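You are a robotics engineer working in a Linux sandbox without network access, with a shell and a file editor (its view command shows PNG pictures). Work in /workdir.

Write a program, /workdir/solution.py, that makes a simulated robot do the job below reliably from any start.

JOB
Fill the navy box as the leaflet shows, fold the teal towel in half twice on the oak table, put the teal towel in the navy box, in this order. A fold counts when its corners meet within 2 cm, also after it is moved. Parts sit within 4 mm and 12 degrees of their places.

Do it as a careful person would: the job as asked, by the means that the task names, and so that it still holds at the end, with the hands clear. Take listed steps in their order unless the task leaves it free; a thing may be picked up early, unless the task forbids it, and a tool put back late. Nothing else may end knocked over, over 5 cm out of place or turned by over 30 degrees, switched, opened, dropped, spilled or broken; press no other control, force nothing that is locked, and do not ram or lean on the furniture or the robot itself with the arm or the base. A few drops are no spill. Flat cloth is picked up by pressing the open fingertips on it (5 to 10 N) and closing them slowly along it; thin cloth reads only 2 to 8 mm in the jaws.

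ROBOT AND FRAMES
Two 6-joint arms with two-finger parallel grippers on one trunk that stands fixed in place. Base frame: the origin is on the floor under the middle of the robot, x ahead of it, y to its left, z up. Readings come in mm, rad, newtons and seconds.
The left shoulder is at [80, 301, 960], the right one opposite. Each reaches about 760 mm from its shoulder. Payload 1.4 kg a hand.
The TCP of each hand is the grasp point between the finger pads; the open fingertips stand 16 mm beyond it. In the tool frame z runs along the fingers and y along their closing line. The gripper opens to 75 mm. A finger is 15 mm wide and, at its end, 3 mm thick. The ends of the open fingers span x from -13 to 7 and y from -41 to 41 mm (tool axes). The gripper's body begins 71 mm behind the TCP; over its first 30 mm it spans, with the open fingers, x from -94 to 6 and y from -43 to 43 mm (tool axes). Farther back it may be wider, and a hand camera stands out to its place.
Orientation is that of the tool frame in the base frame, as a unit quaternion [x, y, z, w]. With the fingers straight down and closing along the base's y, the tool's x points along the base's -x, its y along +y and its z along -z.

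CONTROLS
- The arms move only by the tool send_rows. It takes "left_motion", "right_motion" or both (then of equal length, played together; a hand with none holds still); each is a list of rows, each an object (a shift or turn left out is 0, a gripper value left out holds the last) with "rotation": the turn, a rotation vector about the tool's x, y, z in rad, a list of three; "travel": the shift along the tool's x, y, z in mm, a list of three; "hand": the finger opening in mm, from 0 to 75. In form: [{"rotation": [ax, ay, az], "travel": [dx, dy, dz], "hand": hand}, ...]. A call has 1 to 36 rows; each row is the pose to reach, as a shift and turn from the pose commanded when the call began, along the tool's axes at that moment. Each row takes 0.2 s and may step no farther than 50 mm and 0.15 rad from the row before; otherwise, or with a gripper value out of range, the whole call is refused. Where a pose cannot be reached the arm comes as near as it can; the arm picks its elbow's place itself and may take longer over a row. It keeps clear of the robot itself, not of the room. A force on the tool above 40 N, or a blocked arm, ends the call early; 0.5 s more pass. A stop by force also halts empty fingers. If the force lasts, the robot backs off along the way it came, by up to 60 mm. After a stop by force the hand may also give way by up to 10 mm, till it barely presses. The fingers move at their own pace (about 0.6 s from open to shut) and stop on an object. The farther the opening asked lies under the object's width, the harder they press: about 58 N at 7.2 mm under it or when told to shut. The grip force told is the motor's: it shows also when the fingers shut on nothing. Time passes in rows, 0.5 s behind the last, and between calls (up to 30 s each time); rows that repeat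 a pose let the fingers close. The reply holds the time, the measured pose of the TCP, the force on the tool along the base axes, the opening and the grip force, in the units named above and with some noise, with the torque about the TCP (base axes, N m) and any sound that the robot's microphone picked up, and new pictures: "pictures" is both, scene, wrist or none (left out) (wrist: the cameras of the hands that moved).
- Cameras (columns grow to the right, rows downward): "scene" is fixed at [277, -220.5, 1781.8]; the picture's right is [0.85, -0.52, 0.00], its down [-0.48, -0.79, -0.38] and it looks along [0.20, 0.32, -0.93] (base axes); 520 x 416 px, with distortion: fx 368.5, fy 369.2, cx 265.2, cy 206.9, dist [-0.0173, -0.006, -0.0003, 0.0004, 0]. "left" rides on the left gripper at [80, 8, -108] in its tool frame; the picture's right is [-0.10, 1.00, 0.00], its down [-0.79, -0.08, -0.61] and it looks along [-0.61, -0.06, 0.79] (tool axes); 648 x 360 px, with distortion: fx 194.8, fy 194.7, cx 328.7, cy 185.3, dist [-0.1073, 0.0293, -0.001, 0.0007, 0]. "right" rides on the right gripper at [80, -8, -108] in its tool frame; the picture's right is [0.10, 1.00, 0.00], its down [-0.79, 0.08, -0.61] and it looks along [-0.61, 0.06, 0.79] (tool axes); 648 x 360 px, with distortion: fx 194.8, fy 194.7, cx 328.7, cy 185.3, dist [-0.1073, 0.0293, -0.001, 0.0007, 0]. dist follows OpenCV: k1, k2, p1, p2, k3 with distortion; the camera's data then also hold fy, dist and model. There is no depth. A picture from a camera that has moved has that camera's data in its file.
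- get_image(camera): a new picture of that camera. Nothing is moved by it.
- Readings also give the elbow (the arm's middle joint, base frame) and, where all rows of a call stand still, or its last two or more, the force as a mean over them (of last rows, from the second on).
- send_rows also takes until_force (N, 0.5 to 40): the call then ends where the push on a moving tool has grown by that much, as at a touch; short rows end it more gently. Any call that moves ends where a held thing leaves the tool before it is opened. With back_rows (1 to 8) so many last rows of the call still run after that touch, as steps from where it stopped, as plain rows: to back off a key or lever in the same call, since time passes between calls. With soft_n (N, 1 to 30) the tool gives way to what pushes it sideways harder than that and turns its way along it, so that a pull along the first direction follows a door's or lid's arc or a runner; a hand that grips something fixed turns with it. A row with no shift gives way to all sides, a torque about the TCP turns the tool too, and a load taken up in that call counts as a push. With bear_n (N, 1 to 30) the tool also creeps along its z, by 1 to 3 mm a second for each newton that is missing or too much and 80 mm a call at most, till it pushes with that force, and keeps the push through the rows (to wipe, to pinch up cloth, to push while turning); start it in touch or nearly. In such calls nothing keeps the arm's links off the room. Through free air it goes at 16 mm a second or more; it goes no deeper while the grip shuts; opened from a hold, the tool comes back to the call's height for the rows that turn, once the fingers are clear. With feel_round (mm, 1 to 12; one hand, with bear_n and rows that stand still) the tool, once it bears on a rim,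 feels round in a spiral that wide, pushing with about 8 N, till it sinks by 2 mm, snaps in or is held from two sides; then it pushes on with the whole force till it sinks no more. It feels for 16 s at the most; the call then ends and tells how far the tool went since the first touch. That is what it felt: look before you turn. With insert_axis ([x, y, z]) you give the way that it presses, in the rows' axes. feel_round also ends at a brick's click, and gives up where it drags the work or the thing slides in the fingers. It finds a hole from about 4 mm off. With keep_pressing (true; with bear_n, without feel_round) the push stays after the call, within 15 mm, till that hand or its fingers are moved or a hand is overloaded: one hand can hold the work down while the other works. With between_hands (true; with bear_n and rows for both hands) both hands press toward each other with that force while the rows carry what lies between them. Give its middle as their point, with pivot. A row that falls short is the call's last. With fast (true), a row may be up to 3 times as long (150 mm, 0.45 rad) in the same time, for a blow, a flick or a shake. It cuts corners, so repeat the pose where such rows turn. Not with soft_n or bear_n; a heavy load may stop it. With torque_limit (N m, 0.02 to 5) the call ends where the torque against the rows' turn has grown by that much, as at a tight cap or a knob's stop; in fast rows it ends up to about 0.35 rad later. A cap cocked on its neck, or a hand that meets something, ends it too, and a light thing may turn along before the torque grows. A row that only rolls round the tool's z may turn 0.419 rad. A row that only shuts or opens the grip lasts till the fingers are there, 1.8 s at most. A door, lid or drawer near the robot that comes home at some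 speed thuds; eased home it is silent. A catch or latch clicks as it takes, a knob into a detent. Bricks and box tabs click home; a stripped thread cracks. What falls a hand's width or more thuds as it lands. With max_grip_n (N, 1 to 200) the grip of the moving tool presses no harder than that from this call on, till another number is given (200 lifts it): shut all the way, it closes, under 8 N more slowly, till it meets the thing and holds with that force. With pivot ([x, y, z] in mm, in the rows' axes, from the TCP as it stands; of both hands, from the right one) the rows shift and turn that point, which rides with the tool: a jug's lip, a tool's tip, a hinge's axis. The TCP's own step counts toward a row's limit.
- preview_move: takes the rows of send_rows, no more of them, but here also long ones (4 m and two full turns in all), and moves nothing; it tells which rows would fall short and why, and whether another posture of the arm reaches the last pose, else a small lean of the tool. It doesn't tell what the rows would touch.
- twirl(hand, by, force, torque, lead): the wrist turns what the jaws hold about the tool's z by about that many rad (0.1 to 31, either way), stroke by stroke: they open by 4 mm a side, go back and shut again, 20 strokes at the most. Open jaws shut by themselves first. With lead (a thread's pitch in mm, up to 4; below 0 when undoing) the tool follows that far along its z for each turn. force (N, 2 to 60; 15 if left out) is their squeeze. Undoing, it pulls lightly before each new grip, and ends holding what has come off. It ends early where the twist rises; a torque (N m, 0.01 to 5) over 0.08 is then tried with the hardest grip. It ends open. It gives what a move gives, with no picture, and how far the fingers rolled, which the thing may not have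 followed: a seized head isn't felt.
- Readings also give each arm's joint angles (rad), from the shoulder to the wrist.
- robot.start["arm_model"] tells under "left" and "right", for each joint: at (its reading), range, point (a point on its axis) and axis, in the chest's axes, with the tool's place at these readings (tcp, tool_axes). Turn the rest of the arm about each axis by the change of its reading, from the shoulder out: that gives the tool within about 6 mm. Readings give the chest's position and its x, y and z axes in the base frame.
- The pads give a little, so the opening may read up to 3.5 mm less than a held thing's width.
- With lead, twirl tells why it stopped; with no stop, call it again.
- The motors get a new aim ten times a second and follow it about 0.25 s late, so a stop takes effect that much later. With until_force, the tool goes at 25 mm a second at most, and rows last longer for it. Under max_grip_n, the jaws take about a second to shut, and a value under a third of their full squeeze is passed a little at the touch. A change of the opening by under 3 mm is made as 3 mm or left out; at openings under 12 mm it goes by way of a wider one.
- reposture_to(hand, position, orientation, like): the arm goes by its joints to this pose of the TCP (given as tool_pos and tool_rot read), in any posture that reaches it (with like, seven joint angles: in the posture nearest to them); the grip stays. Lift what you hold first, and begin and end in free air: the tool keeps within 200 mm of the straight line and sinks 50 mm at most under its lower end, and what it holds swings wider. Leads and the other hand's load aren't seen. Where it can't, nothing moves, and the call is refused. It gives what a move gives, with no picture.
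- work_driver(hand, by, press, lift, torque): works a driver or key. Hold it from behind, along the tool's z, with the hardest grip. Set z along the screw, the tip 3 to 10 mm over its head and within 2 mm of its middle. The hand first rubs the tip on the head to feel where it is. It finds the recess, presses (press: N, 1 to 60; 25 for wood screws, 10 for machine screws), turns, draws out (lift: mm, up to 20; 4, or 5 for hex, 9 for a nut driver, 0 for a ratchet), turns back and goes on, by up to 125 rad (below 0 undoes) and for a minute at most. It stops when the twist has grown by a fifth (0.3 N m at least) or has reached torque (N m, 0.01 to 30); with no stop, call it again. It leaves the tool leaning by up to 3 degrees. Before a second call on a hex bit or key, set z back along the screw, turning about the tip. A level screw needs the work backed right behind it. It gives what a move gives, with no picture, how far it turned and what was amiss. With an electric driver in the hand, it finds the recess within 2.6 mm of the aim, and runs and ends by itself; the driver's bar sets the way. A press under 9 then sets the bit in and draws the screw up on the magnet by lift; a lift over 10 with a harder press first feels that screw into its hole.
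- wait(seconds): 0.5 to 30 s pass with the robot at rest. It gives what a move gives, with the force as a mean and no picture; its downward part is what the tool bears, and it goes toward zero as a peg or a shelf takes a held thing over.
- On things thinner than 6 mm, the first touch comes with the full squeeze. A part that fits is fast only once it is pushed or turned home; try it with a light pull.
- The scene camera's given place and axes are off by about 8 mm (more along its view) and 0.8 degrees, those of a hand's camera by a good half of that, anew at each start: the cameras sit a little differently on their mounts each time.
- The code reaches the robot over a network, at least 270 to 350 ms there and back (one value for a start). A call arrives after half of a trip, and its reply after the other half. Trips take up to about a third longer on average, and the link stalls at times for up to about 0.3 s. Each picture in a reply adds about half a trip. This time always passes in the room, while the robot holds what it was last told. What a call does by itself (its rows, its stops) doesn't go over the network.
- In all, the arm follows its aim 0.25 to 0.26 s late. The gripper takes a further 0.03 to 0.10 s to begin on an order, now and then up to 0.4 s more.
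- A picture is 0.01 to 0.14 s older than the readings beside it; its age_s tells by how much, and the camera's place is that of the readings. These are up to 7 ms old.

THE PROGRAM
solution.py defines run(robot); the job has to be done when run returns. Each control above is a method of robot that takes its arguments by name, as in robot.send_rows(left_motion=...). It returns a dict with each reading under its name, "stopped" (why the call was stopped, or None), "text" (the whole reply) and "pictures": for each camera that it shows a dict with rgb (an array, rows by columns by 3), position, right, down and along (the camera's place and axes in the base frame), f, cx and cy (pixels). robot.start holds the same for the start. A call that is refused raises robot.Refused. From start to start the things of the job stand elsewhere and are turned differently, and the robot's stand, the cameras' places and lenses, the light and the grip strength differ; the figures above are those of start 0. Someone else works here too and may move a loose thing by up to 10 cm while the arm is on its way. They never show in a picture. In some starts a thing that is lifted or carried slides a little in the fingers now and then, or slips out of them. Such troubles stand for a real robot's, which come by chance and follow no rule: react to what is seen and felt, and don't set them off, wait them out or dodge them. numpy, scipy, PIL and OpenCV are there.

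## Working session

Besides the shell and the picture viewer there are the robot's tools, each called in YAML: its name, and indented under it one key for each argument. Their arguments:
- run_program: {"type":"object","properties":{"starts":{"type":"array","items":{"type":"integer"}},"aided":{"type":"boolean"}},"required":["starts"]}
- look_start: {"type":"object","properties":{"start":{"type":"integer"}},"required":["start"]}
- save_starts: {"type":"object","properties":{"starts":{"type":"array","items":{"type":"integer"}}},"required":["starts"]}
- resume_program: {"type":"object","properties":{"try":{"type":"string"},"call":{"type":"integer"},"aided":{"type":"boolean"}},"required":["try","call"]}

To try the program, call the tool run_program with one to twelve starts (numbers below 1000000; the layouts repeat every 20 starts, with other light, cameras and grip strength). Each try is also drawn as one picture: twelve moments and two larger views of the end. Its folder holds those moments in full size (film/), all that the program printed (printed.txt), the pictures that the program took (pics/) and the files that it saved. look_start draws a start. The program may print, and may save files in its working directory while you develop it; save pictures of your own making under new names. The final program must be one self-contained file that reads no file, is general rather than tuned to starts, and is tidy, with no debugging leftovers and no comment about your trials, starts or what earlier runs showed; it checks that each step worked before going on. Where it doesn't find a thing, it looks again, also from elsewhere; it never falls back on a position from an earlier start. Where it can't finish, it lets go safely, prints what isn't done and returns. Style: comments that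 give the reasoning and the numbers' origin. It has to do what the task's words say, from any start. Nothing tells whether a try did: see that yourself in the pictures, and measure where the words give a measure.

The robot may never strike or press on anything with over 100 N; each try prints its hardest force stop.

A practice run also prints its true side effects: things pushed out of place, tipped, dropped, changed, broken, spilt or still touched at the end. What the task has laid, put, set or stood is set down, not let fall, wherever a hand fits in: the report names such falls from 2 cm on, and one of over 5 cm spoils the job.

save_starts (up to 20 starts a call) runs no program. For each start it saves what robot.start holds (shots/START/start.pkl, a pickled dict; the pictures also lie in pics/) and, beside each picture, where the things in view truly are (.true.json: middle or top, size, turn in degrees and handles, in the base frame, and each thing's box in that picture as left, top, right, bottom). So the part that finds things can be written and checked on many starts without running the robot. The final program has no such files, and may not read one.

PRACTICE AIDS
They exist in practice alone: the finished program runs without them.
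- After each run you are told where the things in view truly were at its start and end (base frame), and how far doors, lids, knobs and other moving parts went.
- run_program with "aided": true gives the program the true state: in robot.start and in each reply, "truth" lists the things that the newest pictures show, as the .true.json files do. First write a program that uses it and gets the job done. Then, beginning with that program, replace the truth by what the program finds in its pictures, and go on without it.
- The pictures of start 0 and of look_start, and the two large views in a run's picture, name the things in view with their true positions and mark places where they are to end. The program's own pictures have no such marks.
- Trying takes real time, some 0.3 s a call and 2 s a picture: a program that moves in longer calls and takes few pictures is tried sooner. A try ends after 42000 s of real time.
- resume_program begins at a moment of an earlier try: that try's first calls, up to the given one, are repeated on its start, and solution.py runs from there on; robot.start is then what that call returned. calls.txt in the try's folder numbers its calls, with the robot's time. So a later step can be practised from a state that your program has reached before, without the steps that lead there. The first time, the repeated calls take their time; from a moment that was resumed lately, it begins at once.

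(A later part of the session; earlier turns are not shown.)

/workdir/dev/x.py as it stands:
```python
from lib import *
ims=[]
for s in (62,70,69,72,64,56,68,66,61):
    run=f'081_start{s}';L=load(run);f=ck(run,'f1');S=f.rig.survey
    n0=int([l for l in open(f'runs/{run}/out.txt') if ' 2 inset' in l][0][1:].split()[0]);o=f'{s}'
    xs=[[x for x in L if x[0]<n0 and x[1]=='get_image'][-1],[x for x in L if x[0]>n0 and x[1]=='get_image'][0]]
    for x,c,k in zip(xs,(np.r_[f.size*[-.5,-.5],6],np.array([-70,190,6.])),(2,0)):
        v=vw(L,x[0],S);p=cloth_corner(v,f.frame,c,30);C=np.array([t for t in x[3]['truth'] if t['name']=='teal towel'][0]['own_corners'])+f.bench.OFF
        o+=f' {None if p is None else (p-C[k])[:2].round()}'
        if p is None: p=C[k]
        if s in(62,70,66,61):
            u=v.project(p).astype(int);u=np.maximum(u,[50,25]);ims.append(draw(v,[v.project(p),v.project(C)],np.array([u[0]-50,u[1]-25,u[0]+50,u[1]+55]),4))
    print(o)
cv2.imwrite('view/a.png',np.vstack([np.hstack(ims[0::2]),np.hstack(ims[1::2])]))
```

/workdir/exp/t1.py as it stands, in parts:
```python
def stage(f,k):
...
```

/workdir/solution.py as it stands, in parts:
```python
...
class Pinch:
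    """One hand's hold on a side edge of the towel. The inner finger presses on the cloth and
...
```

View /workdir/runs/086_start77/film.png

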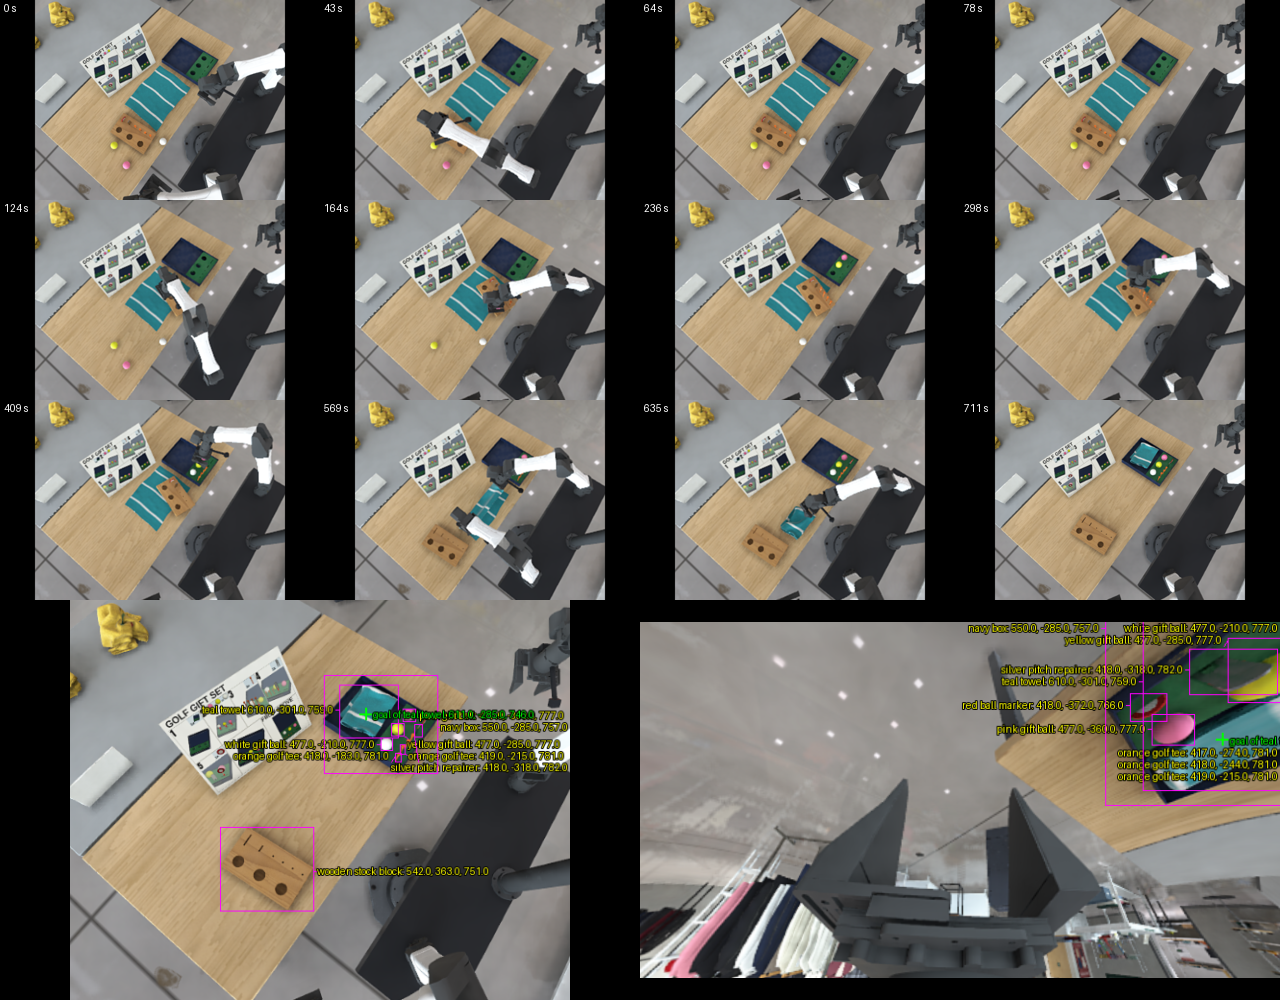

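```bash
cd /workdir && wc -l src/* && cat src/80_towel.py
```

```text
    14 src/00_head.py
   160 src/10_geometry.py
   255 src/20_view.py
    79 src/25_things.py
   203 src/30_survey.py
   128 src/35_find.py
   254 src/40_rig.py
   237 src/50_bench.py
   138 src/60_balls.py
   272 src/65_parts.py
   168 src/70_block.py
   214 src/75_cloth.py
   263 src/80_towel.py
    34 src/90_run.py
  2419 total


# ---------------------------------------------------------------- folding the towel

def tilted(spot, tilt):
    return spot @ Pose(R=about_x(tilt))


class Folder:
    """Folds the towel and lays it in the bay. Its frames have x away from the robot."""

    STRETCH = 12.0  # the hands pull this far apart, so that the hem between them hangs straight
    # Turning two layers over pushes the inner one 19 mm beyond the outer (pi times the thickness).
    # The first fold takes half of that on itself, by laying its upper layer this far to the left.
    SHEAR = 11.0
    # Where the second fold aims, from the corner that shows: the pinch has used up 7 mm of the
    # flap, and lifting the stack into the box will shift the flap 8 mm toward the robot.
    FLAP_LEAD = np.array([8.5, 7.5, 0.0])
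    TRAILING = -0.65  # fingers tilted along the cloth that they draw do not bend and shear it

    def __init__(self, bench):
        self.bench, self.rig = bench, bench.rig
        self.frame, self.size = bench.towel, TOWEL_SIZE  # the oblong round the towel
        self.pinches = []

    def corners(self, margin=0.0):
        return self.frame @ (np.r_[self.size / 2 + margin, 0] * grid(1, 1))

    def find(self):
        """Measure the towel's outline anew, from a hand that is raised over its near edge."""
        bench = self.bench
        for _ in range(5):
            arm = bench.nearer_arm(self.frame.p)
            _, y, z = SHOULDER[arm.side]
            place = np.clip([self.corners()[:, 0].min() + 30, self.frame.p[1], z], [215, y - 160, z], [420, y + 160, z])
            bench.make_way_for(arm)
            arm.travel(arm.eased(Pose(place, FINGERS_DOWN)), WIDE_OPEN)
            view = arm.look()
            outline = cloth_outline(view)
            self.frame, self.size = outline or bench.search({"towel": cloth_outline})["towel"]
            # It counts if all of it is in the picture, and about where the hand expected it.
            if (outline and view.inside(view.project(self.corners(12))).all()
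                    and abs(np.clip(self.frame.p[1], y - 160, y + 160) - place[1]) < 60):
                return
        raise Trouble("cannot see the whole towel")

    def sight(self, pinch):
        """Hover by the near corner on a pinch's side. Gives its pose, as that arm's readings
        need it. A finger may hide it, so it is sought from up to three places."""
        arm = pinch.arm
        corner = np.r_[self.size * [-0.5, -0.5 * pinch.inward], LAYER * pinch.layers / 2]
        if pinch.plan(self.frame @ Pose(corner)) == math.inf:
            raise Trouble("the towel lies out of reach")
        astride = pinch.astride(pinch.spot(self.frame @ Pose(corner)), pinch.opening)
        for inward, height in ((0, 70), (-25, 80), (45, 110)):
            shift = self.frame.R @ [min(45 - pinch.inset[0], 0), inward * pinch.inward, height]
            arm.travel(arm.eased(astride.shifted(shift)), pinch.opening, TABLE_Z + 80 if inward else SAFE_Z)
            view = arm.look()
            seen = cloth_corner(view, self.frame, corner, 30)
            if seen is not None:
                if pinch.layers == 4:
                    seen += self.frame.R[:, 1] * bend_offset(view, Pose(seen, self.frame.R), pinch.inset[0])
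                return Pose(arm.needs(view, seen), self.frame.R)
        raise Lost

    def take(self, pinch):
        """Sight the corner and pinch the edge behind it. Gives the spot where that was."""
        corner = self.sight(pinch)
        if pinch.plan(corner) == math.inf:
            raise Trouble("the towel lies out of reach")
        self.pinches.append(pinch)
        pinch.take(corner)
        return pinch.spot(corner)

    def carry(self, poses, speed, offsets=None):
        """Move the pinches as one through these poses, each at its offset. After a stop that
        leaves the cloth in the fingers, they go on from where they are."""
        way, offsets = paced(through(poses), speed), offsets or [np.zeros(3)]
        tracks = {pinch.arm: pinch.rows([pose @ Pose(offset) for pose in way])
                  for pinch, offset in zip(self.pinches, offsets)}
        for _ in range(3):
            whole = self.rig.play({arm: (rows, 0) for arm, rows in tracks.items()})
            if not all(pinch.held() for pinch in self.pinches):
                raise Lost
            if whole:
                return
            reached = sum(np.linalg.norm(np.array(rows) - arm.joints, axis=1) for arm, rows in tracks.items()).argmin()
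            tracks = {arm: rows[reached:] for arm, rows in tracks.items()}

    def let_go(self, *steps):
        self.rig.play({pinch.arm: pinch.release(*steps) for pinch in self.pinches})
        self.rig.play({pinch.arm: pinch.rise() for pinch in self.pinches})
        self.pinches = []

    def put_down(self):
        """Give up: what the hands still hold is laid down where they took it."""
        tracks = {pinch.arm: (pinch.arm.line(pinch.arm.wanted, pinch.rows([pinch.origin.raised(12)])[0], 14), 0)
                  for pinch in self.pinches if pinch.held()}
        if tracks:
            self.rig.play(tracks)
        if self.pinches:
            self.let_go((52, 0, 0))

    def turner(self, bed):
        """The cost of turning the once folded towel's right end over, and the pinch for it."""
        ends = [bed @ Pose([0, y, 0]) for y in (90, -TOWEL_SIZE[1] / 2)]
        pinches = [Pinch(arm, 1, 2) for arm in self.rig.arms.values()]
        options = [(sum(pinch.plan(end) for end in ends), pinch) for pinch in pinches]
        return min(options, key=lambda option: option[0])

    def bed(self):
        """Where the middle of the once folded towel's near edge is to lie: square to the box,
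        7 cm or more beside it as suits the arms' reach, and no nearer than the box's wall, which
        is sure to be on the table."""
        box = self.bench.box
        x, y, _ = box @ [28 - BOX_SIZE[0] / 2, BOX_SIZE[1] / 2 + 70 + TOWEL_SIZE[1] / 2, 0]
        return min((Pose([max(x, 313), y + more, TABLE_Z], about_z(box.yaw)) for more in range(0, 101, 25)),
                   key=lambda bed: self.turner(bed)[0] + Pinch(self.bench.filler, 1, 4).plan(bed) / 2)

    def foot(self, guess, reach):
        """The frame of the hanging towel's lower edge, as it lies on the table, or None.
        Each hand's camera sights the corner on its side."""
        frame, ends, shifts = (guess @ Pose([70, 0, 0])).at_height(TABLE_Z), [], []
        for pinch in self.pinches:
            view, corner = pinch.arm.look(), np.array([-70, -pinch.inward * TOWEL_SIZE[1] / 2, LAYER / 2])
            seen = cloth_corner(view, frame, corner, reach)
            if seen is not None:
                ends.append(pinch.arm.needs(view, seen))
                shifts.append((ends[-1] - frame @ corner) * [1, 1, 0])
        if len(ends) == 2:
            return between(*ends).at_height(guess.p[2])
        return guess.shifted(shifts[0]) if ends else None

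    def first_fold(self):
        """Both hands lift the near edge till the towel hangs. They set the other edge down
        toward the robot, lay the lower half out ahead of it and bring their edge back on top."""
        pinches = [Pinch(self.rig.left, -1, 1), Pinch(self.rig.right, 1, 1)]
        for pinch in pinches:
            self.take(pinch)
        ends = [pinch.tip - self.frame.R[:, 0] * pinch.inset[0] for pinch in pinches]
        start, bed = (frame.at_height(pinches[0].level) for frame in (between(*ends), self.bed() @ Pose([-28, 15, 0])))

        def way(frame, *points):
            return [frame @ Pose([x, 0, z]) for x, z in points]

        def carry(poses, speed, stretch=self.STRETCH):
            half = (norm(ends[0] - ends[1]) + stretch) / 2
            self.carry(poses, speed, [[pinch.inset[0], -pinch.inward * half, 0] for pinch in pinches])
            return poses[-1:]

        last = carry(way(start, (0, 0), (0, 30)), 15, 0.0)
        last = carry(last + way(start, (40, 120), (90, 200), (70, 262), (40, 285)) + way(bed, (-57, 285)), 28)
        self.rig.robot.wait(seconds=1.5)  # the swinging dies down
        last = carry(last + way(bed, (-57, 245), (-22, 222), (33, 195), (98, 145)), 14)
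        # The cameras see little behind the hands, so the foot may only show on the way back.
        foot, reach = bed @ Pose([20, -10, 0]), 90
        for points in (((92, 125), (76, 115), (54, 98)), ((34, 76),), ()):
            seen = self.foot(foot, reach)
            if seen is not None:
                foot, reach = seen, 40
            if points:
                last = carry(last + way(foot, *points), 14)
        if reach > 40:
            raise Lost
        middle = (pinches[0].inset[1] + pinches[1].inset[1]) / 2
        carry(last + way(foot @ Pose([0, middle + self.SHEAR, 0]), (12, 50), (0, 20), (0, 14)), 8)
        # Each pinch leaves an arch that holds 12 mm of cloth; the inner fingers stroke it out.
        self.let_go((60, 0, 0), (60, 0, -16), (75, -32, -16), (75, -32, -16), (50, 8, -16), (50, 8, -16), (50, 8, 12))
        self.frame, self.size = (foot @ Pose([70, 0, 0])).at_height(TABLE_Z), TOWEL_SIZE * [0.5, 1]

    def second_fold(self):
        """One hand takes the strip's right end and turns it over onto the left end. Its arc is
        a tenth flatter than a circle, so that it never pulls on the half that stays."""
        pinch = self.turner(self.frame @ Pose([-70, 0, 0]))[1]
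        arm = pinch.arm
        self.bench.make_way_for(arm)
        start = self.take(pinch)
        left = np.r_[TOWEL_SIZE * [-0.25, 0.5], LAYER]

        def goal(corner):
            return (Pose(corner, start.R) @ Pose(pinch.inset * [1, -1, 1] + self.FLAP_LEAD)).at_height(pinch.level)

        def arc(degrees, tilt):
            angle, radius = math.radians(degrees), norm(end.p - start.p) / 2
            return tilted(start.blend(end, (1 - math.cos(angle)) / 2).raised(0.9 * radius * math.sin(angle)), tilt)

        # It halts past the top, with the hand nearly upright, to sight the corner that it is to meet.
        end, upright = goal(self.frame @ left), Pose(R=about_y(max(pinch.lean - 0.2, 0)))
        way = [arc(0, pinch.steepest), arc(10, pinch.steepest), arc(30, 0.3), arc(55, 0.15), arc(75, 0.0),
               arc(95, -0.1), arc(115, -0.2), arc(130, -0.3) @ upright]
        self.carry(way, 14)
        view = arm.look()
        seen = cloth_corner(view, self.frame, left, 30)
        if seen is not None:
            end = goal(arm.needs(view, seen))
        self.carry(way[-1:] + [arc(155, -0.5), tilted(end.raised(30), -0.6), tilted(end.raised(16), -0.6)], 10)
        # The inner finger now lies under the flap's edge, and is drawn out from there sideways.
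        self.let_go((60, -24, 15), (60, -70, 22))
        self.frame, self.size = self.frame @ Pose([0, TOWEL_SIZE[1] / 4, 0]), TOWEL_SIZE / 2

    def lay_in_box(self):
        """The stack is pinched at its bend, far from its corners, and drawn over the box's wall.
        Its open end trails behind, where the layers' own weight keeps them together."""
        bench = self.bench
        pinch = Pinch(bench.filler, 1, 4)
        bench.make_way_for(pinch.arm)
        start = self.take(pinch)

        def way(frame, *points):
            return [tilted(frame @ Pose([0, y, z]), tilt) for y, z, tilt in points]

        last = way(start, (0, 0, pinch.steepest), (0, 25, 0.4))
        self.carry(last, 10)
        # It stops short of the wall, and goes on once the box is seen to have stayed put.
        for look in range(4):
            before = bench.box
            box = bench.watch(pinch.arm, "box")[1] or before
            bay = self.bay(pinch, box)
            ahead = (bay.inv() @ last[-1].p)[1]
            if look and norm(box.p - before.p) < 10:
                break
            last = last[-1:] + way(bay, (min(ahead, 225), 50, 0.2))
            self.carry(last, 14)
        rest = [(y, z, self.TRAILING) for y, z in ((170, 60), (70, 60), (15, 40)) if y < ahead]
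        self.carry(last[-1:] + way(bay, *rest, (-12, 22, self.TRAILING)), 12)
        self.let_go((52, 0, 8))
        self.frame = (box @ Pose(BAY_MIDDLE)).at_height(TABLE_Z)

    def bay(self, pinch, box):
        """The spot at which a pinch has the stack in the middle of the bay."""
        return pinch.spot(box @ Pose(BAY_MIDDLE - [*TOWEL_SIZE / 4, 0])).at_height(TABLE_Z + BOX_FLOOR + 8)

    def boxed(self):
        """Whether the folded towel lies in the bay. It has 2 cm of play there, and its outline
        is seen to within 1.5 cm."""
        return within(self.bench.box.inv() @ self.frame.p, BAY_MIDDLE[:2], 70) and (self.size < BAY_SIZE).all()

    def finish(self):
        """The towel's outline tells which step is due, and so whether the last one worked.
        Halved, a side comes out up to 2 cm longer, for the bend and the wavy hem."""
        bench, laid = self.bench, False
        for _ in range(9):
            self.find()
            halved = self.size < TOWEL_SIZE / 2 + [22, 35]
            if laid and not self.boxed():
                bench.visit(bench.filler, "box", lambda box: bench.over(bench.filler, box @ BALL_CUPS["yellow"], 170))
            if self.boxed():
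                return
            try:
                if halved.all():
                    laid = True
                    self.lay_in_box()
                elif self.size[1] < TOWEL_SIZE[1] - 70:
                    raise Trouble("the towel lies crumpled")
                elif halved[0]:
                    self.second_fold()
                else:
                    self.first_fold()
            except Lost:
                pass
            finally:
                self.put_down()
        raise Trouble("the towel could not be handled")
```

```bash
cd /workdir && cat src/75_cloth.py src/90_run.py
```

```text
# ---------------------------------------------------------------- seeing and holding cloth

class Lost(Exception):
    """The towel is not where it was thought to be, or no longer in the fingers."""


def rim_of_cloth(inner, outer):
    """Green less 0.9 of red is zero on wood, lit or shaded, so shadows make no edge."""
    step = (inner - outer) @ [-0.9, 1.0, 0.0]
    return step * 2, is_teal(inner) & ~is_teal(outer) & ~is_pale(outer) & (step > 10)


def with_stripes(teal, cells):
    """A map of teal cells, with the towel's white stripes filled in up to so many cells wide."""
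    return cv2.morphologyEx(np.uint8(teal), cv2.MORPH_CLOSE, np.ones((cells + 1, cells + 1), np.uint8)) > 0


def cloth_outline(view):
    """The smallest oblong round the cloth in a picture: its pose, with x away from the robot,
    and its size. None if there is too little. The less it covers, the thicker it must lie."""
    layers = 2
    for _ in range(2):
        teal = is_teal(view.colours(view.project(TABLE_MAP + UP * LAYER * min(layers, 4))))
        patches = ndimage.label(with_stripes(ndimage.binary_opening(teal, np.ones((3, 3))), 6))[0]
        cells = TABLE_MAP[patches == np.bincount(patches[patches > 0], minlength=1).argmax()]
        layers = TOWEL_SIZE.prod() / (len(cells) * CELL ** 2)
        if not 0.7 < layers < 12:
            return None
    middle, size, degrees = cv2.minAreaRect(np.float32(cells[:, :2]))
    quarters = round(degrees / 90)
    size = np.array(size)[::-1 if quarters % 2 else 1] + CELL / 2
    return Pose([*middle, TABLE_Z], about_z(math.radians(degrees - 90 * quarters))), size


def cloth_corner(view, frame, corner, reach):
    """A corner of the towel's outline, or None. It is sought within reach of `corner`, which is
    given in a frame that has the towel round its origin."""
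    signs = np.sign(corner[:2])
    # Roughly, it is where cloth fills a square and bare strips lie beyond two of its sides.
    offsets, at = (grid(size, 2.0).reshape(size + 1, -1, 3) for size in (reach + 40, 40))
    offsets = offsets * [*signs, 1]
    points = frame @ (corner + offsets)
    pixels = view.project(points)
    shown, cloth = view.inside(pixels) & ~view.behind_hand(points), with_stripes(is_teal(view.colours(pixels)), 12)
    shares = np.array([cv2.filter2D(np.float32(layer & shown), -1, np.float32(area / area.sum()))[20:-20, 20:-20]
                       for layer, area in ((cloth, within(at, -13, (26, 26))),
                                           (~cloth, within(at, (4, -20), (8, 40))),
                                           (~cloth, within(at, (-20, 9), (40, 18))))])
    score = shares.sum(0) * (shares.min(0) > 0.6)
    if score.max() < 2.3:
        return None
    rough = corner + offsets[20:-20, 20:-20].reshape(-1, 3)[score.argmax()]

    def draw(values):
        """The two edges up to 6 cm from the corner; values are its shift and their turns."""
        tip = rough + [values[0], values[1], 0]
        edges = []
        for axis, angle in enumerate(values[2:]):
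            along, out = (about_z(angle)[:, k] * signs[k] for k in (axis, 1 - axis))
            edges.append(Outline.line(tip - along * 6, tip - along * 60, 24, out))
        return Outline.joined(edges).placed(frame).drawn(view)

    fit = fit_edges(view, draw, [4, 4, 0.08, 0.08], rim_of_cloth, (8, 4, 2))
    return frame @ (rough + [fit.values[0], fit.values[1], 0])


def bend_offset(view, corner, depth):
    """How far left of its near right corner (a pose) the stack's bend runs at this depth.
    A stripe may lie right on the bend, so all that is bluer than the table beside it is cloth."""
    sideways = np.arange(25.0, -50.0, -1.0)
    points = corner @ np.array([[(x, y, 0) for y in sideways] for x in np.arange(-24, 25, 4) + depth])
    pixels = view.project(points)
    red, _, blue = channels(view.colours(pixels) + 4)
    shown = view.inside(pixels) & ~view.behind_hand(points)
    if not shown[:, -20:].any():
        return 0.0
    bare = blue / red < 1.12 * np.median((blue / red)[:, -20:][shown[:, -20:]])  # stripes: 1.3 times
    ends = [sideways[k] for line, k in enumerate((bare | ~shown).argmax(1)) if shown[line, k] and bare[line, k]]
    return float(np.median(ends)) if ends else 0.0


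def between(left, right):
    """The level pose midway between two points, with its y toward the left one."""
    return Pose((left + right) / 2, about_z(math.atan2(right[0] - left[0], left[1] - right[1])))


def through(poses):
    """A path through these poses."""
    def path(share):
        k = min(int(share * (len(poses) - 1)), len(poses) - 2)
        return poses[k].blend(poses[k + 1], share * (len(poses) - 1) - k)
    return path


class Pinch:
    """One hand's hold on a side edge of the towel. The inner finger presses on the cloth and
    stands still, so that the rest lies as it lay, while the outer one sweeps the edge up to it.
    The hand is placed by a spot: a level pose at the inner fingertip, facing away from the robot."""

    # By the number of layers: the opening; the bite, from the edge to the inner finger; the step
    # from that finger down to the outer one, which must be below all layers; and the steepest
    # tilt (much beyond it, the closing fingers would wedge on the table).
    # Of two layers, the upper one has to stand up between the pads: with under 30 mm of it in
    # the bite it slips out, and with over 40 mm it doubles over. A finger presses two layers down
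    # to 5 mm, but the stack's springy bend only to 19 mm.
    WAYS = {1: (40.0, 36.0, 1.0, 0.07), 2: (57.0, 47.0, 5.5, 0.42), 4: (54.0, 43.0, 19.2, 0.32)}
    # How far behind the near corner: the open towel is held by its corners, the stack by its
    # middle, and the strip a third of the way in, so that neither of its corners turns under.
    DEPTHS = {1: (12.0, 26.0, 40.0), 2: (45.0,), 4: (70.0,)}

    def __init__(self, arm, inward, layers):
        self.arm, self.inward, self.layers = arm, inward, layers  # inward: 1 or -1, along the spot's y
        self.lean = self.heading = 0.0
        self.inset = None   # from the towel's near corner to the inner fingertip
        self.origin = None  # the spot where it took hold
        self.opening, self.bite, self.step, self.steepest = self.WAYS[layers]
        self.push = 7.0 if layers == 1 else 8.0   # N; cloth is picked up with 5 to 10
        self.width = 4.0 if layers == 1 else 8.0  # the opening that is left once it holds
        # At the bend the inner finger gives way as it closes, or it would draw the top layer along.
        self.creep = 6.0 if layers == 4 else 0.0
        self.level = TABLE_Z + max(4.0, layers * LAYER / 2 + 1)

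    def finger(self, opening):
        """The inner fingertip's lowest corner, in the tool's frame."""
        return np.array([6.0 if self.lean > 0.05 else -4.0, self.inward * opening / 2, 16.0])

    @property
    def tip(self):
        return self.arm.pose @ self.finger(self.width)

    def pose(self, spot, tilt=0.0, opening=None):
        """The tool's pose for a spot; a tilt lowers the outer finger."""
        R = spot.R @ about_z(self.heading) @ about_x(self.inward * tilt) @ hand_axes(0, self.lean)
        return holding(spot.p, R, self.finger(opening or self.width))

    def astride(self, spot, opening):
        """The tool's pose with the inner finger on the cloth and the outer one on the table."""
        opening = max(opening, self.width + 3)
        tilt = min(math.asin(min(self.step / opening, 1)), self.steepest)
        return self.pose(spot.at_height(TABLE_Z + max(4, opening * math.sin(tilt) + 1)), tilt, opening)

    def spot(self, corner):
        """Where the inner finger belongs, for the pose of the towel's corner."""
        return (corner @ Pose(self.inset)).at_height(self.level)

    def plan(self, corner):
        """Choose how far behind the corner to pinch, with a lean and a heading that the arm can
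        take there. Gives their cost."""
        headings = 0.0, 0.2, -0.2, 0.4, -0.4, 0.6, -0.6
        ways = itertools.product(self.DEPTHS[self.layers], np.arange(-0.6, 0.7, 0.05), headings)
        for cost, depth, self.lean, self.heading in sorted(
                (way[0] / 15 + abs(way[1] - 0.2) + 4 * abs(way[2]), *way) for way in ways):
            self.inset = np.array([depth, self.inward * self.bite * math.cos(self.heading), 0])
            spot = self.spot(corner)
            poses = self.astride(spot, self.opening), self.astride(spot, 0)
            if min(map(self.arm.slack, poses)) > REACH_MARGIN:
                return cost
        return math.inf

    def held(self):
        return 1.4 < self.arm.opening < 8 + 3 * self.layers

    def take(self, corner):
        """Come down beside the corner, press and close."""
        arm, spot = self.arm, self.spot(corner)
        self.origin, start = spot, self.astride(spot, self.opening)
        arm.move(start.raised(42), 20)
        arm.settle(start.raised(42), 1.5, 9)
        arm.move(start.raised(-3), 10)
        for _ in range(2):
            if arm.force[2] < self.push - 1.2:
                arm.push += self.push - max(arm.force[2], 0)
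                arm.play([arm.wanted] * 2)
        self.inset = (corner.inv() @ (arm.pose @ self.finger(arm.opening))) * [1, 1, 0]
        # Fingers that have stopped high stand on something else, and must not close.
        if arm.pose.p[2] < start.p[2] + 8 + self.layers:
            droop, push = arm.droop, arm.push
            # The robot stops if the cloth slips a little as it bunches up; then go on closing.
            for _ in range(3):
                openings = list(np.arange(arm.opening - 4, 3, -4)) + [0, 0]
                arm.droop, arm.push = droop, push
                poses = [self.astride(spot @ Pose([0, self.creep * (1 - opening / self.opening), 0]), opening)
                         for opening in openings]
                if arm.play([arm.row(pose.raised(-3)) for pose in poses], openings, max_grip_n=200):
                    break
        arm.droop, arm.push = np.zeros(6), 0.0
        # One layer, doubled over, reads 4 mm; so little means that the others were missed.
        if not self.held() or self.layers > 1 and arm.opening < 4 + self.layers / 2:
            raise Lost

    def rows(self, spots):
        """Rows for spots that may be tilted about their x."""
        tilts = [math.asin(spot.R[2, 1]) for spot in spots]
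        poses = [self.pose(spot @ Pose(R=about_x(-tilt)), tilt) for spot, tilt in zip(spots, tilts)]
        return [self.arm.row(self.arm.eased(pose, self.finger(self.width), 0.02)) for pose in poses]

    def release(self, *steps):
        """A track that lets go. Each step gives the opening, and how far the inner finger is by
        then to have gone outward and up."""
        arm = self.arm
        start = arm.rig.survey.tool(arm.side, arm.wanted)
        away = unit(start.R[:, 1] * [1, 1, 0]) * -self.inward
        steps = np.array([(self.width, 0, 0), *steps], float)
        openings, outs, ups = np.vstack([np.linspace(a, b, 5)[1:] for a, b in zip(steps, steps[1:])]).T
        poses = [start.shifted(away * ((opening - self.width) / 2 + out) + UP * up)
                 for opening, out, up in zip(openings, outs, ups)]
        return [arm.row(arm.eased(pose, margin=0.0)) for pose in poses], openings

    def rise(self):
        """A track that lifts the open fingers clear."""
        arm = self.arm
        return arm.line(arm.wanted, arm.row(arm.eased(arm.pose.raised(80))), 15), None


# ---------------------------------------------------------------- the job

def steps(bench, carrier):
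    """The steps in their order, each with the words for it."""
    def box_part(part):
        carrier.serve(part)
        Parts(bench).box(part)

    return ([("look round", bench.look_round), ("bring the block within reach", carrier.bring)]
            + [(f"box the {colour} ball", partial(Balls(bench).box, colour)) for colour in BALL_CUPS]
            + [(f"box {part.name}", partial(box_part, part)) for part in PARTS]
            + [("clear the towel", lambda: carrier.put_aside(Folder(bench).bed())),
               ("fold the towel twice and lay it in the box", lambda: Folder(bench).finish())])


def run(robot):
    bench = Bench(robot)
    carrier = Carrier(bench)
    job = steps(bench, carrier)
    tidying = [(f"empty the {side} hand", arm.set_down) for side, arm in bench.rig.arms.items()]
    tidying += [("put the block back", carrier.put_back), ("draw the arms back", bench.park)]
    undone = []
    for k, (words, step) in enumerate(job + tidying):
        # The job's steps have their order, so none is begun after one that failed.
        if undone and k < len(job):
            undone.append(words)
            continue
        try:
            step()
        except (Trouble, robot.Refused) as trouble:
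            undone.append(f"{words} ({trouble})")
    print("Not done: " + "; ".join(undone) if undone else "Done.")
```

```bash
cd /workdir && cat dev/tv.sh dev/t.sh dev/b.sh dev/tw.sh && cat exp/p.py && cat dev/build.py && sh dev/tv.sh 085
```

```text
sh /workdir/dev/tw.sh $1 | sed 's/! stopped in row \([0-9]*\) (\(.\)[a-z]* hand): the held[^|]*/slip\2\1/g;s/|[0-9]* /|/g;s/^[0-9]* //;s/ gap[0-9]*//;s/\/0.0|/|/g;s/ z\[[^]]*\]//g;s/\[1[0-9][0-9],[0-9][0-9][0-9]\] //g;s/_start/_/;s/ F [0-9.-]*//g;s/ tip / /g;s/2nd//g;s/ 3rd//g;s/ top//g;s/ bay[^|]*//' | paste - -
cd /workdir && python3 dev/build.py exp/t0.py exp/t2.py exp/t1.py exp/p.py
cd /workdir && python3 dev/build.py exp/t0.py exp/t2.py exp/trace.py exp/full.py $@
for d in /workdir/runs/$1*; do echo ${d##*/}; grep -h "take [lr] [24]\|NOTE\|STAGE\|LOST\|  ! \|Error" $d/out.txt | grep -v "towel \[2[789]" | sed 's/^\[\([0-9]*\) [0-9]*\]/\1/;s/NOTE towel//;s/  */ /g;s/\. /,/g;s/\.\]/]/g;s/take //;s/STAGE . //;s/inset //' | cut -c1-130 | tr '\n' '|'; echo; done
def body(f):
    for k in range(3):
        try: stage(f,k)
        except Lost: stage(f,k)
"""python3 dev/build.py [final | exp files...]"""
import glob,sys
s=''.join(open(f).read() for f in sorted(glob.glob('/workdir/src/*.py')))
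if sys.argv[1:]!=['final']:
    for f in sys.argv[1:]: s+='\n\n'+open(f).read()
    s+=open('/workdir/dev/wrap.py').read()
compile(s,'solution.py','exec')
open('/workdir/solution.py','w').write(s);print(len(s.split('\n')),'lines')
085_40	L[-1,9] R[-4,12]|l 2 [44,46] [46,35] op 7.1 0.60|[-2,10][4,4][7,2] ** 12|r 4 [69,42] [74,46] op 8.1 0.45|[-3,11][-6,8][-13,3] ** 13|
085_41	L[-3,9] R[-6,13]|l 2 [47,47] [51,36] op 6.5 0.30|[-3,10][5,9][10,4] ** 14|r 4 [70,41] [81,49] op 8.5 0.40|[-6,12][-3,11][-2,3] ** 13|
085_42	slipl3|L[1,8] R[ 5,13]|l 2 [43,46] [48,38] op 5.9 0.20|[0,10][10,15][7,7] ** 18|r 4 [68,43] [78,45] op 9.0 0.20|[-3,6][5,16][-2,8] ** 17|
085_53	L[-1,8] R[-2,13]|l 2 [44,49] [46,38] op 7.3 0.25|[-2,7][5,3][4,-2] ** 11|r 4 [69,42] [83,56] op 8.4 0.40|[-5,8][-2,5][-6,-5] ** 13|
085_56	L[-1,10] R[-3,14]|l 2 [43,49] [48,42] op 7.4 0.20|[-1,10][7,7][9,3] ** 12|r 4 [70,44] [77,57] op 8.6 0.20|[-3,10][2,6][1,2] ** 10|
085_57	slipl3|L[6,6] R[-4,14]|l 2 [47,46] [48,36] op 6.3 0.55|[6,7][4,4][9,3] ** 9|r 4 [69,42] [76,50] op 10.0 0.40|[3,4][-6,4][-5,5] ** 9|
085_58	L[-2,8] R[-5,14]|l 2 [44,47] [48,39] op 7.1 0.30|[-2,11][-1,6][4,3] ** 11|r 4 [68,41] [76,48] op 9.0 0.40|[-5,9][-8,6][-7,4] ** 10|
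085_59	L[ 2,10] R[ 1,15]|l 2 [43,46] [49,42] op 5.7 0.20|[1,10][11,12][7,5] ** 16|r 4 [70,42] [76,55] op 9.2 0.20|[-1,10][6,10][0,1] ** 12|
085_61	L[ 1,10] R[-5,13]|l 2 [43,48] [46,33] op 7.3 0.25|[0,9][2,7][4,2] ** 9|r 4 [69,42] [75,48] op 8.7 0.40|[-2,6][-4,3][-3,-7] ** 13|
085_66	L[-4,8] R[-3,10]|l 2 [46,48] [51,40] op 6.7 0.30|[-4,9][0,7][5,4] ** 10|r 4 [68,42] [73,46] op 9.0 0.30|[-4,9][-4,6][0,6] ** 10|
085_70	L[-1,12] R[-8,15]|l 2 [44,48] [52,41] op 5.5 0.35|[0,11][3,11][8,8] ** 11|r 4 [71,40] [76,44] op 8.9 0.30|[-4,9][-6,6][-6,3] ** 10|
085_72	L[-3,12] R[-7,14]|l 2 [42,51] [46,43] op 6.9 0.20|[-4,13][0,3][7,1] ** 16|r 4 [71,43] [76,56] op 8.6 0.20|[-5,11][-2,0][4,0] ** 14|
```

```bash
cd /workdir && ls exp && cat exp/t0.py exp/t1.py exp/x.py 2>/dev/null | head -150; cat runs/085_start70/out.txt | cut -c1-220 | head -50
```

```text
common.py
e1.py
e10.py
e11.py
e2.py
e3.py
e4.py
e5.py
e6.py
e7.py
e8.py
e9.py
filmclose.py
full.py
p.py
r.py
t0.py
t1.py
t2.py
trace.py
x.py
def truec():
    t=_REC.truth.get('teal towel');return None if not t else np.array(t[0]['own_corners'])+OFF
def tc(frame=None):
    C=truec()
    if C is None: return ''
    if frame is not None: C=Pose(frame.p*[1,1,0]+[0,0,740],frame.R).inv()@C
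    return str(np.round(C).astype(int).tolist()).replace(' ','')+f" top{_REC.truth['teal towel'][0]['top_z']-740:.0f}"
OFF=np.zeros(3)
def setoff(bench):
    """truth -> survey frame, from box and block"""
    global OFF
    OFF=np.mean([bench.marks[k].pose.p-_REC.truth[n][0]['centre'] for k,n in(('box','navy box'),('block','wooden stock block')) if n in _REC.truth],0)*[1,1,0];bench.OFF=OFF
def resume(path,robot):
    global OFF
    s=restore('/workdir/runs/'+path+'.pkl');f=s[0] if isinstance(s,tuple) else s;b=getattr(f,'bench',f);b.rig.robot=robot;OFF=getattr(b,'OFF',OFF)
    return s
Arm.push=0.0
def stage(f,k):
    try: (f.first_fold,f.second_fold,f.lay_in_box)[k]()
    except Lost: say('LOST');f.put_down();f.find();raise
    f.find();C=truec()
    ex=''
    if k==0:
        d=np.round(C[0]-C[3]),np.round(C[1]-C[2]);ex=f'L{d[0][:2]} R{d[1][:2]} gap{(f.bench.box.inv()@C[1:3])[:,1].min()-125:.0f}'
    else: ex=rel(F2)
    if k==2: ex+=f' bay{(f.bench.box.inv()@f.frame.p-BAY_MIDDLE)[:2].round()}'
    say('STAGE',k,f.size.round(),ex);checkpoint(f'f{k+1}',f)
def run(robot):
    bench=Bench(robot);bench.look_round();setoff(bench);Carrier(bench).put_aside(Folder(bench).bed());checkpoint('look',bench)
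    f=Folder(bench);f.find();say('open',f.size.round())
    body(f)
_shows=Part.shows
def shows(p,v,t,h):
    r=_shows(p,v,t,h);say('   shows',p.name,r);return True
Part.shows=shows
[76 136] checkpoint look
[78 141] open [286. 383.]
[85 154]  take l 1 inset [ 13. -34.] tip [ 13. -31.] op 4.1 F 8.0 0.20/0.0
[93 170]  take r 1 inset [12. 36.] tip [14. 32.] op 4.1 F 6.0 0.20/0.0
[99 183]  foot None [[-18.0, 184.0], [11.0, -196.0]]
[102 187]  foot [-0. -7.] [[-3.0, 190.0], [0.0, -191.0]]
[105 189]  foot [1. 0.] [[-4.0, 190.0], [1.0, -191.0]]
[111 208] STAGE 0 [146. 379.] L[-1. 12.] R[-8. 15.] gap168
[111 208] checkpoint f1
[118 223]  take l 2 inset [44. 48.] tip [52. 41.] op 5.5 F 6.0 0.35/0.0
[125 240] STAGE 1 [132. 182.] 2nd[0,11] 3rd[3,11] top[8,8] z[4,19,24] ** 11
[125 240] checkpoint f2
[134 261]  take r 4 inset [71. 40.] tip [76. 44.] op 8.9 F 7.0 0.30/0.0
[143 283] STAGE 2 [154. 202.] 2nd[-4,9] 3rd[-6,6] top[-6,3] z[6,17,23] ** 10 bay[-1. -0.]
[143 283] checkpoint f3
[143 283] real 790
```

```bash
cd /workdir && ls runs/086_start77/pics | grep png | tail -22 | tr '\n' ' '; echo; ls runs/086_start74/pics | grep png | tail -22 | tr '\n' ' '; echo; cat dev/mont.py; cat dev/pics.py | head -30; cat dev/wrap.py | head -80
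```

```text
338_right.png 348_left.png 349_right.png 351_left.png 352_right.png 355_left.png 356_right.png 362_left.png 364_left.png 373_left.png 378_left.png 382_right.png 390_right.png 392_right.png 398_right.png 401_left.png 408_left.png 411_left.png 413_left.png 416_left.png 418_left.png 425_left.png 
355_right.png 366_left.png 367_right.png 369_left.png 370_right.png 372_left.png 373_right.png 380_left.png 382_left.png 389_left.png 395_left.png 398_right.png 406_right.png 409_right.png 414_right.png 417_left.png 424_left.png 426_left.png 428_left.png 431_left.png 434_left.png 439_left.png 
import pickle,cv2,numpy as np,sys
for g in range(0,20,6):
    ims=[]
    for s in range(g,min(g+6,20)):
        d=pickle.load(open(f'shots/{s}/start.pkl','rb'))
        im=d['pictures']['scene']['rgb'][:,:,::-1].copy()
        cv2.putText(im,str(s),(5,25),0,1,(0,0,255),2)
        ims.append(im)
    while len(ims)<6: ims.append(np.zeros_like(ims[0]))
    cv2.imwrite(f'view/m{g}.png',np.vstack([np.hstack(ims[:3]),np.hstack(ims[3:])]))
d=pickle.load(open(f'shots/0/start.pkl','rb'))
im=d['pictures']['scene']['rgb'][:,:,::-1]
cv2.imwrite('view/a.png',cv2.resize(im,None,fx=3,fy=3,interpolation=cv2.INTER_CUBIC))
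"""python3 dev/pics.py run cols scale cams n n-m ... [crop=x0,y0,x1,y1] [scrop=...]"""
from lib import *
L=load(sys.argv[1]);cams=sys.argv[4];crop={};ns=[]
for x in sys.argv[5:]:
    if '=' in x: crop[x.split('=')[0]]=[int(v) for v in x.split('=')[1].split(',')]
    else: ns+=list(range(int(x.split('-')[0]),int(x.split('-')[-1])+1))
ims=[];sc=float(sys.argv[3])
for n,name,kw,r in L:
    if n in ns:
        for h,p in r['pictures'].items():
            if h[0] not in cams: continue
            im=p['rgb'][...,::-1];c=crop.get('scrop' if h=='scene' else 'crop')
            if c: im=im[c[1]:c[3],c[0]:c[2]]
            ims.append(lab(cv2.resize(im,None,fx=sc,fy=sc,interpolation=cv2.INTER_CUBIC if sc>1 else cv2.INTER_AREA),f'{n}{h[0]}'))
mont(ims,int(sys.argv[2]))


# ================================================================ DEV WRAPPER (not in the final program)
import pickle as _pickle, sys as _sys, types as _types, traceback as _tb, os as _os, time as _time, builtins as _bi, io as _io
np.set_printoptions(precision=2, suppress=True, linewidth=200)
_out = None
def say(*a):
    global _out
    if _out is None: _out = open('out.txt', 'a')
    _bi.print(f'[{_REC.n} {_REC.clock:.0f}]', *a, file=_out); _out.flush()
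class _P(_pickle.Pickler):
    def persistent_id(self, o):
        if isinstance(o, Rec): return 'robot'
        if isinstance(o, np.ndarray) and o.dtype == np.float32 and o.size > 500000: return 'none'
        if isinstance(o, (type, _types.FunctionType)) and globals().get(getattr(o, '__name__', '')) is o and getattr(o, '__module__', None) == __name__: return 'g:' + o.__name__
class _U(_pickle.Unpickler):
    def persistent_load(self, k): return _REC if k == 'robot' else None if k == 'none' else globals()[k[2:]]
def checkpoint(tag, state):
    _P(open(f'ck_{tag}.pkl', 'wb')).dump((_REC.n, state)); say('checkpoint', tag)
def restore(path):
    n, state = _U(open(path, 'rb')).load(); _REC.n = n
    return state
class Rec:
    def __init__(s, robot):
        s.r = robot; s.n = 0; s.start = robot.start; s.Refused = robot.Refused; s.clock = 0; s.truth = {}
        s.f = open('log.pkl', 'wb'); s.note('start', {}, robot.start)
    def note(s, name, kw, r):
        s.clock = r.get('clock', s.clock)
        if r.get('pictures'):
            seen = {}
            for t in r.get('truth', []) or []:
                if 'top' in t: continue
                seen.setdefault(t['name'], []).append(t)
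            s.truth.update(seen); s.seen = seen
        q = dict(r); q['pictures'] = {k: {**v, 'rgb': cv2.imencode('.png', v['rgb'])[1]} for k, v in (r.get('pictures') or {}).items()}
        _pickle.dump((s.n, name, kw, q), s.f); s.f.flush()
    def __getattr__(s, name):
        f = getattr(s.r, name)
        def g(**kw):
            r = f(**kw)
            if name != 'preview_move' or True: s.n += 1
            s.note(name, kw, r)
            if name == 'send_rows' and (r['stopped'] or 'out of reach' in r['text']):
                say('  !', r['stopped'], [l for l in r['text'].split('\n') if 'out of reach' in l])
            return r
        return g
_real_run = run
def run(robot):
    global _REC
    _REC = Rec(robot); t0 = _time.time()
    try: _real_run(_REC)
    except Exception: say(_tb.format_exc()); _bi.print(_tb.format_exc()[-400:])
    say('real', round(_time.time() - t0))
```

```bash
cd /workdir && cat > dev/mp.py <<'E'
"""python3 dev/mp.py rundir cols scale name name ... -> view/a.png from a run's pics/"""
import cv2,sys,numpy as np
d,cols,sc=sys.argv[1],int(sys.argv[2]),float(sys.argv[3]);ims=[]
for n in sys.argv[4:]:
    im=cv2.imread(f'/workdir/runs/{d}/pics/{n}.png');im=cv2.resize(im,None,fx=sc,fy=sc,interpolation=cv2.INTER_CUBIC)
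    cv2.putText(im,n,(5,20),0,.6,(0,0,255),2);ims.append(im)
while len(ims)%cols: ims.append(ims[0]*0)
cv2.imwrite('/workdir/view/a.png',np.vstack([np.hstack(ims[i:i+cols]) for i in range(0,len(ims),cols)]))
E
python3 dev/mp.py 086_start77 2 1 362_left 364_left 373_left 378_left 382_right 398_right
```

```text
(no output)
```

View /workdir/view/a.png

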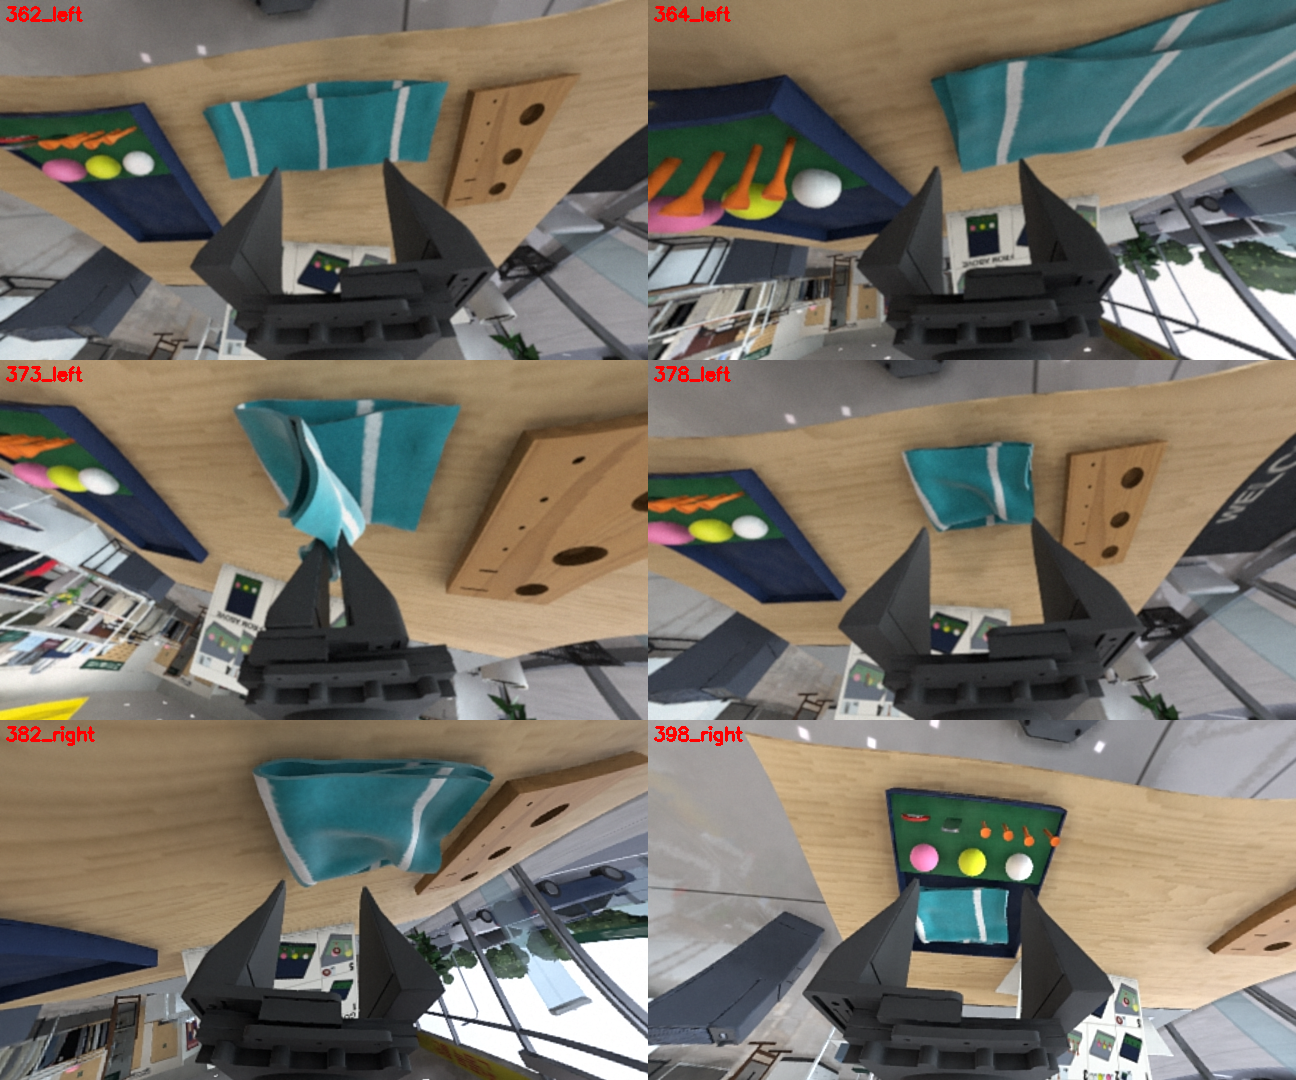

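```bash
cd /workdir && cp solution.py final_086.py && cp -r src src_086 && cat exp/t2.py && cat > exp/p.py <<'E'
import os
def body(f):
    N=int(os.getcwd().split('start')[-1]);v=(N//20)%3
    Pinch.DEPTHS[4]=((55.,70.,85.)[v],)
    for k in range(3):
        try: stage(f,k)
        except Lost: stage(f,k)
E
sh dev/t.sh
```

```text
def rel(a):
    C=truec();d=np.round(C-C[3]).astype(int);sp=max(norm((C[i]-C[j])[:2]) for i,j in a)
    return f"2nd{d[0,:2].tolist()} 3rd{d[1,:2].tolist()} top{d[2,:2].tolist()} z{np.round(C[:3,2]-C[3,2]).astype(int).tolist()} ** {sp:.0f}".replace(', ',',')
F1=[(0,3),(1,2)];F2=list(itertools.combinations(range(4),2))
_take=Pinch.take
def take(self,corner):
    C=truec();e=np.zeros(3) if C is None else min(C-corner.p,key=lambda v:norm(v[:2]))
    try: _take(self,corner)
    finally: say(' take',self.arm.side[0],self.layers,'inset',self.inset[:2].round(),'tip',(corner.inv()@self.tip)[:2].round(),'op',self.arm.opening,'F',self.arm.force[2].round(),f'{self.lean:.2f}/{self.heading}')
Pinch.take=take
_foot=Folder.foot
def foot(self,guess,reach):
    r=_foot(self,guess,reach);C=truec();fr=r or guess
    say(' foot',None if r is None else (r.p-guess.p)[:2].round(),'' if C is None else np.round(fr.inv()@C[[3,2]])[:,:2].tolist());return r
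Folder.foot=foot
2534 lines
```

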